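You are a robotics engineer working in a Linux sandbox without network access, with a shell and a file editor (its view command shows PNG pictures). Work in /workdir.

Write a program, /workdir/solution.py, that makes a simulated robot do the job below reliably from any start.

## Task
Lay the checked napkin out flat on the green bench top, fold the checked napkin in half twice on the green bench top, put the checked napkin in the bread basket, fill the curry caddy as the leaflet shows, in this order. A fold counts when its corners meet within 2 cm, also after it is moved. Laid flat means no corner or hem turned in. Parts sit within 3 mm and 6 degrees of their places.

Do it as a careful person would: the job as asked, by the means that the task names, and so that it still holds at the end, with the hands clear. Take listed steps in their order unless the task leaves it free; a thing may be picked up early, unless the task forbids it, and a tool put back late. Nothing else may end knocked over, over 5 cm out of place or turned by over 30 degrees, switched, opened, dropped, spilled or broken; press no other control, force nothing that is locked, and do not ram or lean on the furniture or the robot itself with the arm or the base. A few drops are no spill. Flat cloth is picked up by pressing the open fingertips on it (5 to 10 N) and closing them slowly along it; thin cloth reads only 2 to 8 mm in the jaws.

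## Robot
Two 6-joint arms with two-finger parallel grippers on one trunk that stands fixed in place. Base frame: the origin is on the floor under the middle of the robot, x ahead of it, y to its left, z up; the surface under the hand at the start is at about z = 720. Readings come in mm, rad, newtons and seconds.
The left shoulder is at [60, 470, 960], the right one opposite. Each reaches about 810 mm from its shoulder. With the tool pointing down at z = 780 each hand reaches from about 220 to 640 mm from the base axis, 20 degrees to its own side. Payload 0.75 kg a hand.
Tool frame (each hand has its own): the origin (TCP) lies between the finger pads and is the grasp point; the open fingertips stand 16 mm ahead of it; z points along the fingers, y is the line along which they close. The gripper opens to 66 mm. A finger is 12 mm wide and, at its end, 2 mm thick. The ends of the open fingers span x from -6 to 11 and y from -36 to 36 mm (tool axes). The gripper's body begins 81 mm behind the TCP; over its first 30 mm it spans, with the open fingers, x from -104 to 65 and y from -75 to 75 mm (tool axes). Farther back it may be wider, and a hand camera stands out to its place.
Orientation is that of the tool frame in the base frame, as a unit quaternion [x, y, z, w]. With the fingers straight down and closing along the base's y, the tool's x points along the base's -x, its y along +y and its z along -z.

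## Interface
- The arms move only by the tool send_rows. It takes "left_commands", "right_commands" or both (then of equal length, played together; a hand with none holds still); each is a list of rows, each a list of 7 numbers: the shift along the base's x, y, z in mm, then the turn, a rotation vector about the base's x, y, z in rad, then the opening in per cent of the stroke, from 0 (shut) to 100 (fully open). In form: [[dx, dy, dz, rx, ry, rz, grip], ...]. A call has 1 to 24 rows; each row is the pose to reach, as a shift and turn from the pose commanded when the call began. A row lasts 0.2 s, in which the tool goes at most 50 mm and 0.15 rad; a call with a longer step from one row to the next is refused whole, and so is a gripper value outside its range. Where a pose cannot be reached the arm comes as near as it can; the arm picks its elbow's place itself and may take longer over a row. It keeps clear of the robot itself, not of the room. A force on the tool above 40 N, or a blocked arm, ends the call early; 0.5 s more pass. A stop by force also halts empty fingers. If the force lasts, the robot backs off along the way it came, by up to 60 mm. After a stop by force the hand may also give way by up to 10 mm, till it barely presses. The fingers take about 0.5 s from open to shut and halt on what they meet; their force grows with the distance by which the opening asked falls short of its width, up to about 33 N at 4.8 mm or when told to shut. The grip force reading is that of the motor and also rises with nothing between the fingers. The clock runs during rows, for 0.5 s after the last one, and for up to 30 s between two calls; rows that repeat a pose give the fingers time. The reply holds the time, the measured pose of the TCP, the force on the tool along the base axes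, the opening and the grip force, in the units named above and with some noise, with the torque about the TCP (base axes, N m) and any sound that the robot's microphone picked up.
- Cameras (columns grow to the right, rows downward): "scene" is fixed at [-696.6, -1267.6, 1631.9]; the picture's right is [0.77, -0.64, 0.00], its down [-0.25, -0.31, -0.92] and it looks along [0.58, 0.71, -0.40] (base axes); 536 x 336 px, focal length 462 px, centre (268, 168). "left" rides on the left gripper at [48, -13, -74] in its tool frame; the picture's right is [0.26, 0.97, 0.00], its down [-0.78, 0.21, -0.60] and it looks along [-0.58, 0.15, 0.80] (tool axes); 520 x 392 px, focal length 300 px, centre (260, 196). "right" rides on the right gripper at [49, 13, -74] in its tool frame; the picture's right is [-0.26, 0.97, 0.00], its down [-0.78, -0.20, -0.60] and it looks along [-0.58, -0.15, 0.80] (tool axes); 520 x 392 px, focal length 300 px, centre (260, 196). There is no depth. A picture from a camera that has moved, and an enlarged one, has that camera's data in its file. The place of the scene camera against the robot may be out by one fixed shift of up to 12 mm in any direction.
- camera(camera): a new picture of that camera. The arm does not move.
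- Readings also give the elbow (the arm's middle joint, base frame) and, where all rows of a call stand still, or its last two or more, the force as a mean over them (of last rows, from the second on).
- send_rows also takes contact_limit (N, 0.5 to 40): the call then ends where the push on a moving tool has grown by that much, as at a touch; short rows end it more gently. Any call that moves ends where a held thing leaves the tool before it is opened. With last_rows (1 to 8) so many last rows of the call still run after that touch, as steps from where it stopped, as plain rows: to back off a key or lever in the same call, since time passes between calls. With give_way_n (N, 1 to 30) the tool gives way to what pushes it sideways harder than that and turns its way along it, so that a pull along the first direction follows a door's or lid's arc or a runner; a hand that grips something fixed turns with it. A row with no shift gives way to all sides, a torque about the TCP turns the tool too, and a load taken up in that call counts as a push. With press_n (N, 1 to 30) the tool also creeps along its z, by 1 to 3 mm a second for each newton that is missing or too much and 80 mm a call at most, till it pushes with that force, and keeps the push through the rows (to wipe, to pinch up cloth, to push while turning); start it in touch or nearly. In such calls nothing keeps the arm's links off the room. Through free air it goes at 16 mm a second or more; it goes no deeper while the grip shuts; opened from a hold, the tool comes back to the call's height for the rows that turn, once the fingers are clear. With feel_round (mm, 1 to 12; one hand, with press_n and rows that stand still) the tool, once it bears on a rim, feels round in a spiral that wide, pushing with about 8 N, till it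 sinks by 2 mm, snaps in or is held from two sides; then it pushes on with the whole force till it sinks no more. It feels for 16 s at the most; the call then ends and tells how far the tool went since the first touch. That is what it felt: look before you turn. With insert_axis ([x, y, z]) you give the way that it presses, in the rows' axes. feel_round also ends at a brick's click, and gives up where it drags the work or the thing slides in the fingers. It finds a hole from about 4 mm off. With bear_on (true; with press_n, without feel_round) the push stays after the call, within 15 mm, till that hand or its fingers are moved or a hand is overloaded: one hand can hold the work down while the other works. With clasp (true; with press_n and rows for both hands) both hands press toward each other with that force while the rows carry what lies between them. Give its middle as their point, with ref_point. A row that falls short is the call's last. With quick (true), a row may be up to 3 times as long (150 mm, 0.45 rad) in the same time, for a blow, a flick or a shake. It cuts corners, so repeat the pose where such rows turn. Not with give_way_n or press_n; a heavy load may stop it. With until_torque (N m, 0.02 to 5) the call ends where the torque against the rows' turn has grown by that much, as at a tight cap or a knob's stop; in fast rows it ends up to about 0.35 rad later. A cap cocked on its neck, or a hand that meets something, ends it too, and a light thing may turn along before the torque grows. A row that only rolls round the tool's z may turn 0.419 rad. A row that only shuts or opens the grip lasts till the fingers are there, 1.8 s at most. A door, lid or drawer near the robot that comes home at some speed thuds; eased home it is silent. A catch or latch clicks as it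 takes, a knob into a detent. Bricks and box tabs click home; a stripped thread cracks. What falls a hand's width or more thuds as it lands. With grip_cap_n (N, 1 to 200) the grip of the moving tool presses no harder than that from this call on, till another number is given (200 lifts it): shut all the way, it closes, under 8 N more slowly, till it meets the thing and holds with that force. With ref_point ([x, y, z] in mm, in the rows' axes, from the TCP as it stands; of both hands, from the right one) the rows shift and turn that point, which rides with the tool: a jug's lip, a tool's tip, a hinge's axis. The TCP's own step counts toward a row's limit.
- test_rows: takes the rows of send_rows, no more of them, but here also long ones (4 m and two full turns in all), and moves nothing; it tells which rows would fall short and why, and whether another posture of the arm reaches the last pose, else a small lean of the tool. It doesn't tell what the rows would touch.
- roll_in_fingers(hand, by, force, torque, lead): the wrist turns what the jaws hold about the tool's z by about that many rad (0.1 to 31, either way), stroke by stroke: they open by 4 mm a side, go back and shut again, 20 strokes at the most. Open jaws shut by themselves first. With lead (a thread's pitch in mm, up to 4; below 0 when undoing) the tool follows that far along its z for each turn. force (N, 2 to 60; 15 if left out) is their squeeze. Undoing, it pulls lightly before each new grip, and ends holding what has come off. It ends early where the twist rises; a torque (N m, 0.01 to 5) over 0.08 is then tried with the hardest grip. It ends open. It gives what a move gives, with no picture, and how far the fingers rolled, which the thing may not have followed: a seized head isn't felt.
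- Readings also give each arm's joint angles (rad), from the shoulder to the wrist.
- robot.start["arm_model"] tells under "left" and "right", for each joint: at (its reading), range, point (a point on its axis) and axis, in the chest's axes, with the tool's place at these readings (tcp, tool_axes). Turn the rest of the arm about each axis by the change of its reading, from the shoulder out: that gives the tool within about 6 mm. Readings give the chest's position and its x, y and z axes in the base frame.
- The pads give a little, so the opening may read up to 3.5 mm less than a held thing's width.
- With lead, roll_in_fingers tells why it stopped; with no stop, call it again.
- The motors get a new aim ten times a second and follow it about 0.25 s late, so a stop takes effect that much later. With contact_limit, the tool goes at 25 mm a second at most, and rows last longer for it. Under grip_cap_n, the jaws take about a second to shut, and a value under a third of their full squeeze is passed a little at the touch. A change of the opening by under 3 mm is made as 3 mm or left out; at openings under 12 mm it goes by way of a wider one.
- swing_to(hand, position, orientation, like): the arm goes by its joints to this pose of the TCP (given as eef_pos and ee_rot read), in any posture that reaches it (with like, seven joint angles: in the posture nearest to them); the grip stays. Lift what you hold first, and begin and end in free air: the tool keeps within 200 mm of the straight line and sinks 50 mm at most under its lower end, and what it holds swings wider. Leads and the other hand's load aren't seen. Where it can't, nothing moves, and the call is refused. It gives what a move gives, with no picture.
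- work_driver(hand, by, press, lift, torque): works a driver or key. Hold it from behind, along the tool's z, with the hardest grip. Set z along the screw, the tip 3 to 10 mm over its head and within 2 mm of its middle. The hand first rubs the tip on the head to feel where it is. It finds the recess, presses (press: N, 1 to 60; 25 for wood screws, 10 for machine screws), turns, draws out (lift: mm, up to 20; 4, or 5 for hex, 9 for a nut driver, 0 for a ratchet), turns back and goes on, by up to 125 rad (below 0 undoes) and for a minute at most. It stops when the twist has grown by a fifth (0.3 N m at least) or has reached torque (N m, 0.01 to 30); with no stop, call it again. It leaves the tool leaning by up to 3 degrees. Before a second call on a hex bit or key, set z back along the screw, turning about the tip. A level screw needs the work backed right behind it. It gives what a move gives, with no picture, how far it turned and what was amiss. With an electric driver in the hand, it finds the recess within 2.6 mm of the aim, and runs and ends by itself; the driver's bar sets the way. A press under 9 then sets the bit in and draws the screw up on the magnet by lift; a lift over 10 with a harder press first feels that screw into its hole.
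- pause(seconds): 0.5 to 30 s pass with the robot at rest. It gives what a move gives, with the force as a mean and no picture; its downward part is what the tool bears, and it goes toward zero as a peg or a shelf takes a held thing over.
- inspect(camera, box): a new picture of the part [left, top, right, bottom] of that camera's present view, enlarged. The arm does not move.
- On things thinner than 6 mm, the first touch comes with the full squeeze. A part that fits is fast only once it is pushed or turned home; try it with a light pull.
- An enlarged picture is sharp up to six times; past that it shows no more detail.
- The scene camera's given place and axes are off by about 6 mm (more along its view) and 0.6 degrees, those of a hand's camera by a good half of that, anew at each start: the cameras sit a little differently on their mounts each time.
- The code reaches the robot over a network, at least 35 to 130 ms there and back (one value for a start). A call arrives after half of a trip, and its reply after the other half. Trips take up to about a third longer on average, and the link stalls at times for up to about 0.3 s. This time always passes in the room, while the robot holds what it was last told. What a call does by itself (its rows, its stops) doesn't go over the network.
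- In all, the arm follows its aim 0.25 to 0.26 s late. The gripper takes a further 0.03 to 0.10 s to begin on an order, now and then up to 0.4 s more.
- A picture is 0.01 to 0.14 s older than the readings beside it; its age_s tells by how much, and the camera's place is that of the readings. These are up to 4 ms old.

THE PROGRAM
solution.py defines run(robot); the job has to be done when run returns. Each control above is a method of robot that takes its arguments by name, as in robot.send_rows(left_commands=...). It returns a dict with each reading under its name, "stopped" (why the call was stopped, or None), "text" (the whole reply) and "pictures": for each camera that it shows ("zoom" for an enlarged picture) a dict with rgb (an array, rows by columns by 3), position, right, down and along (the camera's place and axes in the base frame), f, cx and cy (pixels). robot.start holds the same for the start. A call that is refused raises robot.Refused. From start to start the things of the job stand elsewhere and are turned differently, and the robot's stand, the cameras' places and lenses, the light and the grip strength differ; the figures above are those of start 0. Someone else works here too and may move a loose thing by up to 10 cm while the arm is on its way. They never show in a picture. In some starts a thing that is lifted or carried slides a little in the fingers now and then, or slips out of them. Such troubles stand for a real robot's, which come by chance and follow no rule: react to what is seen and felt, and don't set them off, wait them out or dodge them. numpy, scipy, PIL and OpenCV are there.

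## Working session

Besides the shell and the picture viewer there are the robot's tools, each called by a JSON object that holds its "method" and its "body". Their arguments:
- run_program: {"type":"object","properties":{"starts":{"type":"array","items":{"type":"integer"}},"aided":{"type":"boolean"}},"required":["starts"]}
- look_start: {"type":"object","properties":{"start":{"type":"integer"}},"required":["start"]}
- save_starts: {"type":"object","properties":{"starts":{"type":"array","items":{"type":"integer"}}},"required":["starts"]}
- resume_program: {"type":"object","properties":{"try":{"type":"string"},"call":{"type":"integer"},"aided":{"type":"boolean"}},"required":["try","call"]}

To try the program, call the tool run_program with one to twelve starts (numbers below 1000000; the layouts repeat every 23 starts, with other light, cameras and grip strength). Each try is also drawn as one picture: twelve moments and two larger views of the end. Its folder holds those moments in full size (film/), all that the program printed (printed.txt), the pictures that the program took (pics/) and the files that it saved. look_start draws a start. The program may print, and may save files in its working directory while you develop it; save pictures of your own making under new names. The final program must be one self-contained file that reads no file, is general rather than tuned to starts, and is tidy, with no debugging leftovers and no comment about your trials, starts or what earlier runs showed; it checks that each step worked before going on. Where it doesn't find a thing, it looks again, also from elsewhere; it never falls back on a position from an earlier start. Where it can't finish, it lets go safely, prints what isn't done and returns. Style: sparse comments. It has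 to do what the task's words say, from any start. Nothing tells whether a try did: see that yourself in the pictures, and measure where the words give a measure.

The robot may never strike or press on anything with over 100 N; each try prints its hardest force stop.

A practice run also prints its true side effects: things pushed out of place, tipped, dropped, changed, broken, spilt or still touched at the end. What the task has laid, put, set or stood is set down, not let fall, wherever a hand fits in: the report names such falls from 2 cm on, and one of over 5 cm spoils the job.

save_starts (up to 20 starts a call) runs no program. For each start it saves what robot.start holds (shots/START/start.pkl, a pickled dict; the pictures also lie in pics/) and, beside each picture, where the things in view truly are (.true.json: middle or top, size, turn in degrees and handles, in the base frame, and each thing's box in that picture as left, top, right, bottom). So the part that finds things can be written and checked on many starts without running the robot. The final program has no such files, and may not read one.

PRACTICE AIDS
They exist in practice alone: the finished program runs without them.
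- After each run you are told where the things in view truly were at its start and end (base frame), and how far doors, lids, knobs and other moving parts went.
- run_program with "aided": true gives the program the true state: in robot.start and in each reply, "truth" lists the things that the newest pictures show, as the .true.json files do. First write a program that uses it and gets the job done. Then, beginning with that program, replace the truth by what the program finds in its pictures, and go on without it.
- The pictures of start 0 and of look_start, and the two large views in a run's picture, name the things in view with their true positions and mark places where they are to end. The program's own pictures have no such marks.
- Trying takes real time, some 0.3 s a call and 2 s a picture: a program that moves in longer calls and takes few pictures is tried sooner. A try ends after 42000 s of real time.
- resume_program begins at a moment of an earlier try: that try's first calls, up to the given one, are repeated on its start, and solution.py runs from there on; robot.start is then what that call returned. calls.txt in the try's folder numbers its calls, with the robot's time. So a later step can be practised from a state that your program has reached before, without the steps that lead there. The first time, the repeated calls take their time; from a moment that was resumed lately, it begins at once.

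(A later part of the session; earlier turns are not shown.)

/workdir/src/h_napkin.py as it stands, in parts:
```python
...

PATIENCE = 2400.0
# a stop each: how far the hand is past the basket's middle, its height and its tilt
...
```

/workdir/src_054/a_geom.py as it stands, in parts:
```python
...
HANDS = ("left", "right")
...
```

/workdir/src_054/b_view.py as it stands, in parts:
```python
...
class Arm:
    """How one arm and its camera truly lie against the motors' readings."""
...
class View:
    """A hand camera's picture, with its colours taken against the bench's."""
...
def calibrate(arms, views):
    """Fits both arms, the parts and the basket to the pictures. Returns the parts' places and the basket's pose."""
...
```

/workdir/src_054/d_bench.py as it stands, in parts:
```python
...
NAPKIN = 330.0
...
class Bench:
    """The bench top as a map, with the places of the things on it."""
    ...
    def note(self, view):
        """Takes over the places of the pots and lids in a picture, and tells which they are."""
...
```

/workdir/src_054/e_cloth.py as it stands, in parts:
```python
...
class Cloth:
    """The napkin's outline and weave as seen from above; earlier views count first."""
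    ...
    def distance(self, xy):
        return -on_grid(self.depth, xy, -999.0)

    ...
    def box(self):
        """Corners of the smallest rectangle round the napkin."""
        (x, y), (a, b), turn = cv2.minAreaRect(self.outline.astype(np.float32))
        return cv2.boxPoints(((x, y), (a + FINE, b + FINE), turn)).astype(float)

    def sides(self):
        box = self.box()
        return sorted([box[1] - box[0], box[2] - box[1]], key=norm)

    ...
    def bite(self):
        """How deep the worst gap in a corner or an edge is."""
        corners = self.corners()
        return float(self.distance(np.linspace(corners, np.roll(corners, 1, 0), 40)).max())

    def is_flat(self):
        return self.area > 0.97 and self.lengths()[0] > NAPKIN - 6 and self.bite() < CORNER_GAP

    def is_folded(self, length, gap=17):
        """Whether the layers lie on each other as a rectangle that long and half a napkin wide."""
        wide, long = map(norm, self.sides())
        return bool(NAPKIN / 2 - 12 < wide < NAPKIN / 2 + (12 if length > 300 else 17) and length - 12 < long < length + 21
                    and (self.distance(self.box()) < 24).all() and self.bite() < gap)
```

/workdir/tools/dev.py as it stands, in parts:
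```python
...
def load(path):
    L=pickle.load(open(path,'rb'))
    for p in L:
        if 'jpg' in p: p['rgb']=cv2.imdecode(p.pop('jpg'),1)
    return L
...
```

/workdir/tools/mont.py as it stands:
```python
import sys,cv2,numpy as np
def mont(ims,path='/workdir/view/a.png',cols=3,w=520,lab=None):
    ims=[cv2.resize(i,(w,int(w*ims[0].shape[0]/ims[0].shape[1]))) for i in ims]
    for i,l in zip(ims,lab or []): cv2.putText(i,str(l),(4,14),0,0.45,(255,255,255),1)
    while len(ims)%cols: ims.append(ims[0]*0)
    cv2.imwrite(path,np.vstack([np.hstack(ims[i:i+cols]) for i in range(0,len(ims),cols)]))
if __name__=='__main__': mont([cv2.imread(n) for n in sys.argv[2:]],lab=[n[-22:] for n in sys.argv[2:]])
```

```bash
cd /workdir; cat > tools/replay.py <<'E'
import sys
exec(open('/workdir/tools/dev.py').read())
from PIL import Image
def pic(f):
    p=json.load(open(f[:-4]+'.json')); p['rgb']=np.array(Image.open(f).convert('RGB')); return p
for s in sys.argv[1:]:
    d=f'/workdir/runs/055_start{s}'
    fs=sorted(glob.glob(d+'/pics/*.png'),key=lambda f:int(f.split('/')[-1].split('_')[0]))
    fs=[f for f in fs if not f.split('/')[-1].startswith('000')]
    arms={h:Arm(h) for h in HANDS}; tint={h:None for h in HANDS}; views=[]
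    for f in fs[:14]:
        h=f[:-4].split('_')[-1]; v=View(arms[h],pic(f),tint[h]); tint[h]=v.tint; views.append(v)
    parts,basket=calibrate(arms,views); b=Bench(views,parts,basket)
    out=[]; rows=[]; prev=[]; pn=-9
    for f,g in zip(fs,fs[1:]):
        if f.endswith('left.png') and g.endswith('zoom.png'):
            n=int(g.split('/')[-1].split('_')[0])
            w=View(arms['left'],pic(f),tint['left']); tint['left']=w.tint; z=View(arms['left'],pic(g),w.tint); b.note(w)
            vs=(prev if n-pn<6 else [])+[z,w]
            if n-pn<6 and out: out.pop()
            prev,pn=vs,n
            c=Cloth(vs,b)
            if not c.found: out.append('%d:none'%n); continue
            wide,long=map(norm,c.sides())
            if c.is_flat(): t='FLAT'
            elif (0.45<c.area<0.58 and wide<200 and long>310) or (c.area<0.32 and long<205 and wide>150):
                t='%s%s(%d x%d c%d b%d)'%('H' if long>300 else 'Q','+' if c.is_folded(NAPKIN if long>300 else NAPKIN/2) else '-',wide,long,c.distance(c.box()).max(),c.bite())
            else: t='%.2f'%c.area
            out.append('%d:%s'%(n,t) if t[0]!='0' else t)
    print(s,' '.join(out),flush=True)
E
(timeout 280 python3 tools/replay.py 103 107 108 101 102 106 > /tmp/r1.txt 2>&1 &  timeout 280 python3 tools/replay.py 118 122 109 111 112 114 > /tmp/r2.txt 2>&1; wait); cat /tmp/r1.txt /tmp/r2.txt
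```

```text
103 0.26 0.26 0.39 151:FLAT 185:H+(172 x343 c11 b10) 198:H+(172 x346 c12 b10) 238:H+(176 x338 c15 b13) 273:H-(176 x340 c18 b18) 0.50 352:H-(190 x341 c58 b23) 0.97 0.94 0.76 0.93 487:FLAT 521:H+(170 x345 c9 b9) 533:H+(171 x347 c10 b6) 566:H+(170 x344 c9 b8) 599:H+(173 x342 c12 b8) 634:H-(177 x346 c23 b23) 668:H-(171 x342 c31 b21) 0.44 0.43 0.72 0.94 834:FLAT 863:H-(182 x359 c25 b25) 0.43 0.41 0.86 0.97 0.94 0.80 1068:FLAT 1099:H+(173 x347 c15 b13) 1112:H+(171 x350 c13 b13) 1144:H-(168 x340 c17 b17) 0.43 0.32 0.48 0.55 0.55 0.27 0.91 1412:1.00 0.95 0.82 0.81 0.84 0.64 0.48 0.73
107 0.30 0.59 0.62 153:FLAT 187:H+(170 x340 c11 b10) 200:H+(170 x340 c9 b8) 236:H+(173 x339 c12 b10) 278:H+(173 x338 c13 b10) 316:H-(173 x344 c19 b19) 0.39 0.39 0.35 452:H-(180 x336 c33 b20) 0.49 0.66 0.67 0.68 0.75 0.98 0.95 0.86 0.92 765:FLAT 796:H+(172 x343 c16 b12) 809:H+(172 x344 c17 b14) 0.28 0.58 0.96 0.98 0.76 0.92 1015:FLAT 1048:H+(170 x343 c8 b7) 1060:H+(170 x346 c9 b9) 1094:Q-(182 x188 c28 b28) 0.39 0.97 1187:FLAT 1220:H+(172 x341 c9 b7) 1232:H+(172 x343 c9 b7) 1265:H+(171 x341 c10 b7) 1299:H-(177 x339 c21 b12) 1327:H-(170 x337 c25 b14) 1354:H-(166 x336 c24 b15) 0.42 0.44 0.39 0.55 0.93 1539:FLAT 1566:H+(173 x339 c13 b10) 1578:H+(171 x342 c11 b8) 1612:H+(171 x339 c11 b10) 1647:H-(171 x339 c24 b23) 0.42 0.93
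108 26:Q-(173 x187 c28 b36) 70:Q-(174 x199 c70 b30) 111:Q-(173 x200 c68 b30) 0.58 194:1.00 0.86 0.87 292:FLAT 326:H+(172 x344 c8 b7) 339:H+(171 x345 c9 b7) 375:H+(174 x345 c17 b14) 409:H-(180 x344 c30 b24) 0.41 0.56 0.59 0.58 0.57 0.57 0.37 0.48 0.51 0.52 0.89 0.89 834:1.00 847:FLAT 874:H+(171 x342 c11 b7) 886:H+(171 x344 c9 b6) 919:H+(171 x343 c10 b6) 955:H+(172 x323 c9 b8) 992:H-(179 x339 c27 b17) 1028:H-(170 x340 c36 b30) 0.43 1097:H-(186 x337 c61 b38) 1128:H-(178 x342 c52 b25) 0.37 0.42 0.80 0.89 0.98 0.98 1317:FLAT 1345:H+(171 x344 c9 b8) 1357:H+(171 x346 c8 b8) 0.29 1421:Q-(162 x181 c20 b20) 1464:Q-(173 x195 c60 b38) 1497:Q-(162 x203 c36 b36) 0.27 0.38 0.65 0.95 0.94 0.99 0.99
101 0.30 0.35 0.35 0.37 0.41 0.79 0.79 0.84 0.96 0.95 0.84 0.98 460:H-(171 x342 c12 b25) 473:H+(170 x343 c13 b12) 506:Q-(173 x178 c18 b18) 535:Q-(172 x175 c26 b19) 0.25 617:Q-(176 x190 c49 b48) 0.37 0.34 0.43 0.22 0.23 0.30 0.43 0.43 0.36 0.91 0.98 1000:H-(171 x345 c9 b20) 1012:H+(171 x345 c12 b9) 1044:H+(176 x333 c14 b11) 1074:Q-(176 x176 c12 b24) 1088:Q+(176 x178 c13 b11)
102 0.26 0.26 0.44 0.70 0.88 0.90 0.89 0.96 0.95 0.97 0.76 443:FLAT 472:H+(171 x343 c12 b8) 485:H-(171 x344 c21 b28) 515:Q+(175 x175 c10 b8) 528:Q+(174 x175 c8 b7)
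106 0.29 0.57 0.84 0.97 0.96 0.81 239:FLAT 270:H+(172 x342 c11 b8) 283:H+(171 x342 c10 b8) 321:H+(169 x342 c11 b9) 355:Q+(172 x176 c12 b12) 378:Q+(173 x175 c11 b11) 392:Q+(173 x175 c12 b12)
118 26:Q-(185 x187 c61 b58) 79:Q-(186 x187 c62 b57) 0.44 0.41 0.43 0.34 0.34 0.31 0.64 0.61 415:1.00 0.98 0.75 0.98 0.95 0.84 579:1.01 595:1.01 0.80 0.95 699:FLAT 727:H-(173 x350 c20 b18) 758:H-(166 x350 c20 b18) 0.37 0.31 0.38 0.38 0.45 0.49 1004:H-(197 x384 c78 b27) 0.40 0.40 0.34 0.39 0.69 0.54 0.58 0.93 0.99 0.99 0.85 0.96 0.97 0.79 0.91 1491:FLAT 1520:H-(179 x354 c25 b24) 0.43 0.42 1616:H-(166 x360 c37 b37) 1648:1.00 1661:FLAT 1691:H-(183 x347 c15 b13)
122 26:Q-(163 x170 c40 b32) 95:Q-(164 x169 c39 b29) 0.40 0.45 0.39 0.40 0.32 0.34 0.28 0.28 0.25 0.35 0.63 0.64 0.96 0.97 0.82 663:FLAT 692:H+(172 x342 c9 b7) 705:H-(169 x342 c30 b30) 734:Q-(188 x192 c34 b34) 767:Q-(160 x187 c47 b31) 805:H-(177 x355 c57 b39) 844:H-(184 x371 c66 b31) 0.99 0.96 0.79 0.98 0.92 0.66 0.71 0.93 0.98 0.79 0.99 0.75 0.92 1256:1.00 1272:FLAT 1301:H+(174 x338 c11 b9) 1313:H+(171 x342 c8 b8) 1344:H+(171 x342 c12 b12) 1377:H+(176 x342 c14 b14) 1410:H-(174 x345 c18 b18) 1441:H-(173 x341 c36 b22) 0.44 0.52 0.48 0.28 0.25 0.77 0.91
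109 0.27 0.27 0.40 0.45 0.64 0.78 0.79 0.80 0.77 0.79 0.99 397:FLAT 430:H+(172 x342 c10 b8) 442:H+(172 x342 c13 b11) 477:H+(172 x346 c14 b13) 511:Q-(180 x180 c17 b17) 551:Q-(182 x184 c29 b22) 586:H-(197 x326 c55 b25) 0.33 0.82 0.95 0.94 0.82 753:FLAT 784:H+(170 x346 c18 b12) 796:H+(169 x347 c23 b14) 831:H+(171 x343 c22 b16) 865:H-(171 x338 c25 b17) 891:H-(172 x336 c27 b20) 0.58 0.57 0.44 0.81 1043:FLAT 1074:H+(174 x344 c9 b7) 1086:H+(174 x343 c8 b5) 1122:Q+(173 x174 c11 b11) 1135:Q+(173 x175 c12 b10)
111 0.26 0.26 0.48 0.96 0.88 198:FLAT 229:H+(170 x340 c5 b5) 242:H+(171 x343 c6 b5) 277:H+(175 x327 c18 b12) 313:H+(173 x323 c16 b12) 344:Q+(176 x177 c20 b13) 358:Q+(178 x178 c18 b11)
112 0.23 0.23 0.34 0.89 193:FLAT 226:H+(173 x341 c9 b7) 239:H+(172 x342 c7 b5) 277:H+(172 x342 c9 b7) 309:Q+(175 x179 c21 b13) 323:Q-(176 x186 c27 b20) 0.34 0.33 0.86 468:1.00 485:FLAT 514:H+(174 x338 c9 b7) 526:H+(172 x345 c11 b8) 563:H+(174 x339 c10 b10) 596:H+(172 x344 c12 b9) 628:H+(173 x346 c12 b11) 661:H+(176 x349 c14 b14) 691:H-(173 x351 c20 b20) 719:H-(170 x353 c30 b16) 0.44 0.40 832:H-(195 x348 c75 b23) 0.39 896:H-(187 x361 c59 b30) 0.53 0.91 0.96 0.94 1050:FLAT 1076:H+(174 x340 c9 b6) 1088:H+(172 x343 c7 b5) 1126:H+(171 x345 c11 b7) 1160:H+(173 x340 c15 b15) 1192:H-(180 x348 c22 b20) 1217:H-(186 x340 c52 b21) 0.40 0.38 0.36 0.54 0.75 0.98 0.96 0.87 0.96 1512:FLAT 1540:H+(174 x340 c15 b12) 1553:H+(171 x345 c15 b11) 1586:Q+(173 x181 c14 b13) 1599:Q+(174 x182 c14 b12)
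114 0.26 0.26 0.77 0.77 0.88 0.78 0.76 266:FLAT 300:H-(177 x342 c13 b10) 340:FLAT 370:H+(171 x343 c10 b8) 382:H+(170 x345 c10 b8) 417:H+(170 x342 c13 b9) 450:Q+(169 x176 c10 b8) 464:Q+(170 x174 c9 b8)
```

View /workdir/view/z118.png

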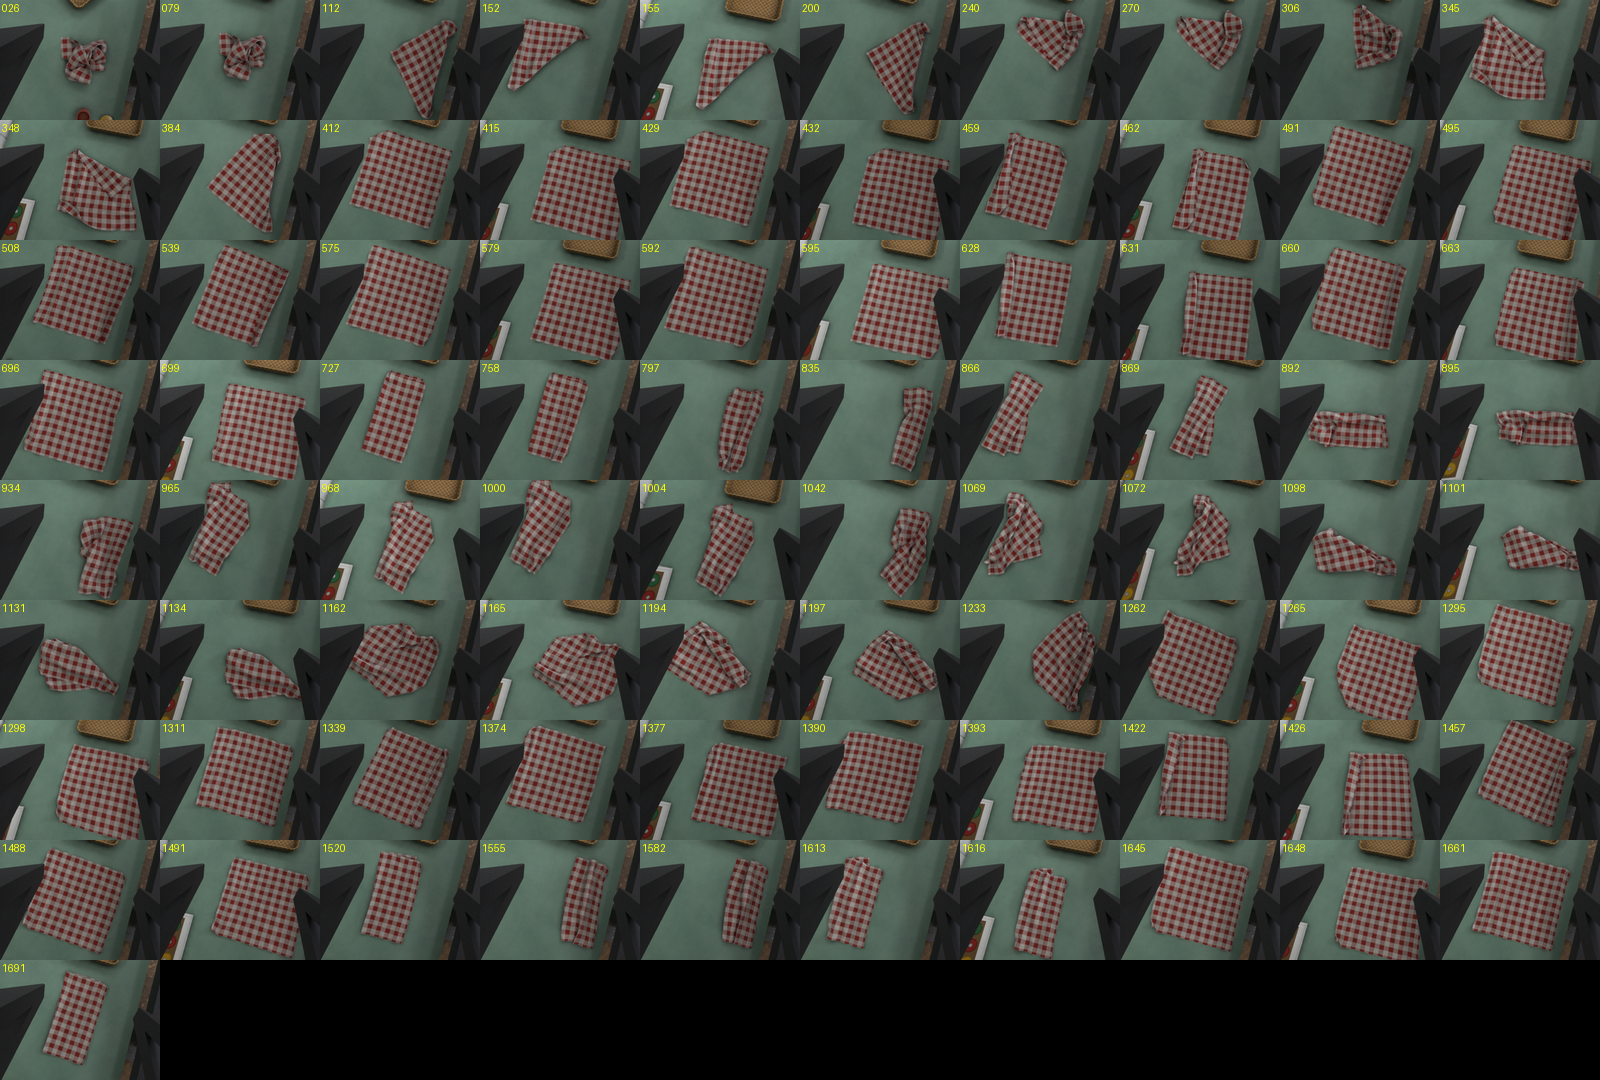

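View /workdir/view/z108.png

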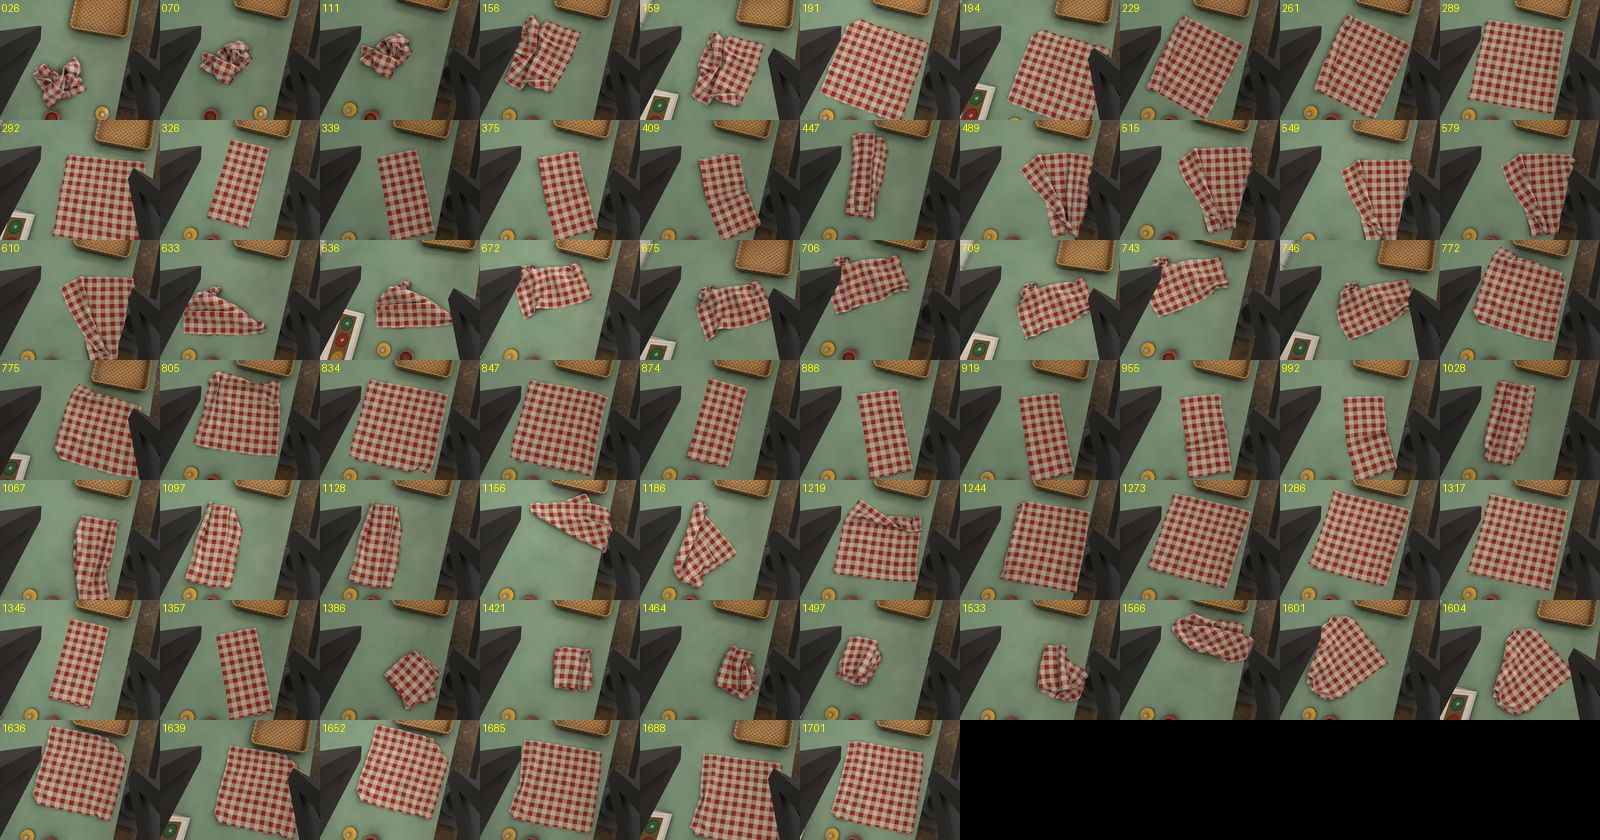

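View /workdir/runs/055_start109/film.png

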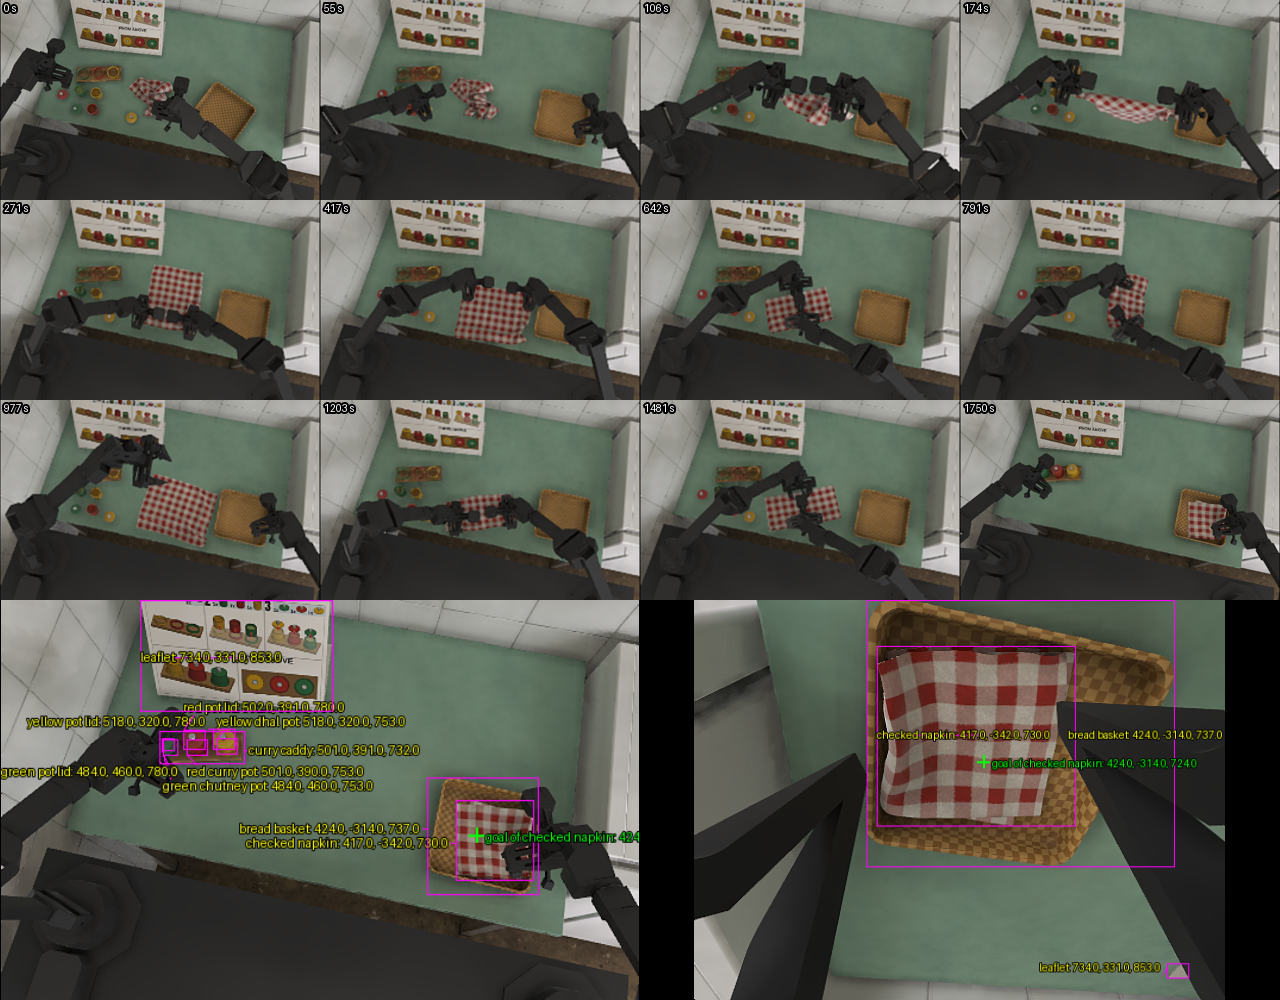

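```bash
cd /workdir; cat runs/055_start*/calls.txt | awk '{$1="";$2="";$3=""; print}' | sort | uniq -c | sort -rn | head
```

```text
  12548    send_rows
   1418    camera
    575    inspect
    292    pause
```

```bash
cd /workdir; sed -i 's/^PATIENCE = 2400.0/PATIENCE = 3600.0/' src/h_napkin.py; ./build.sh; diff solution_055.py solution.py; diff -q runs/055_start102/solution.py solution_055.py && echo "055 copy = tested file"; timeout 250 python3 tools/mock.py 8 2>&1 | tail -1; grep -nE "^(import|from) " solution.py; grep -nE "\bopen\(|pickle|truth|imwrite" solution.py
```

```text
2111 solution.py
1730c1730
< PATIENCE = 2400.0
---
> PATIENCE = 3600.0
055 copy = tested file
The job is done.
2:import contextlib
3:import itertools
4:import math
6:import cv2
7:import numpy as np
8:from scipy import ndimage
9:from scipy.optimize import least_squares
10:from scipy.spatial.transform import Rotation
```

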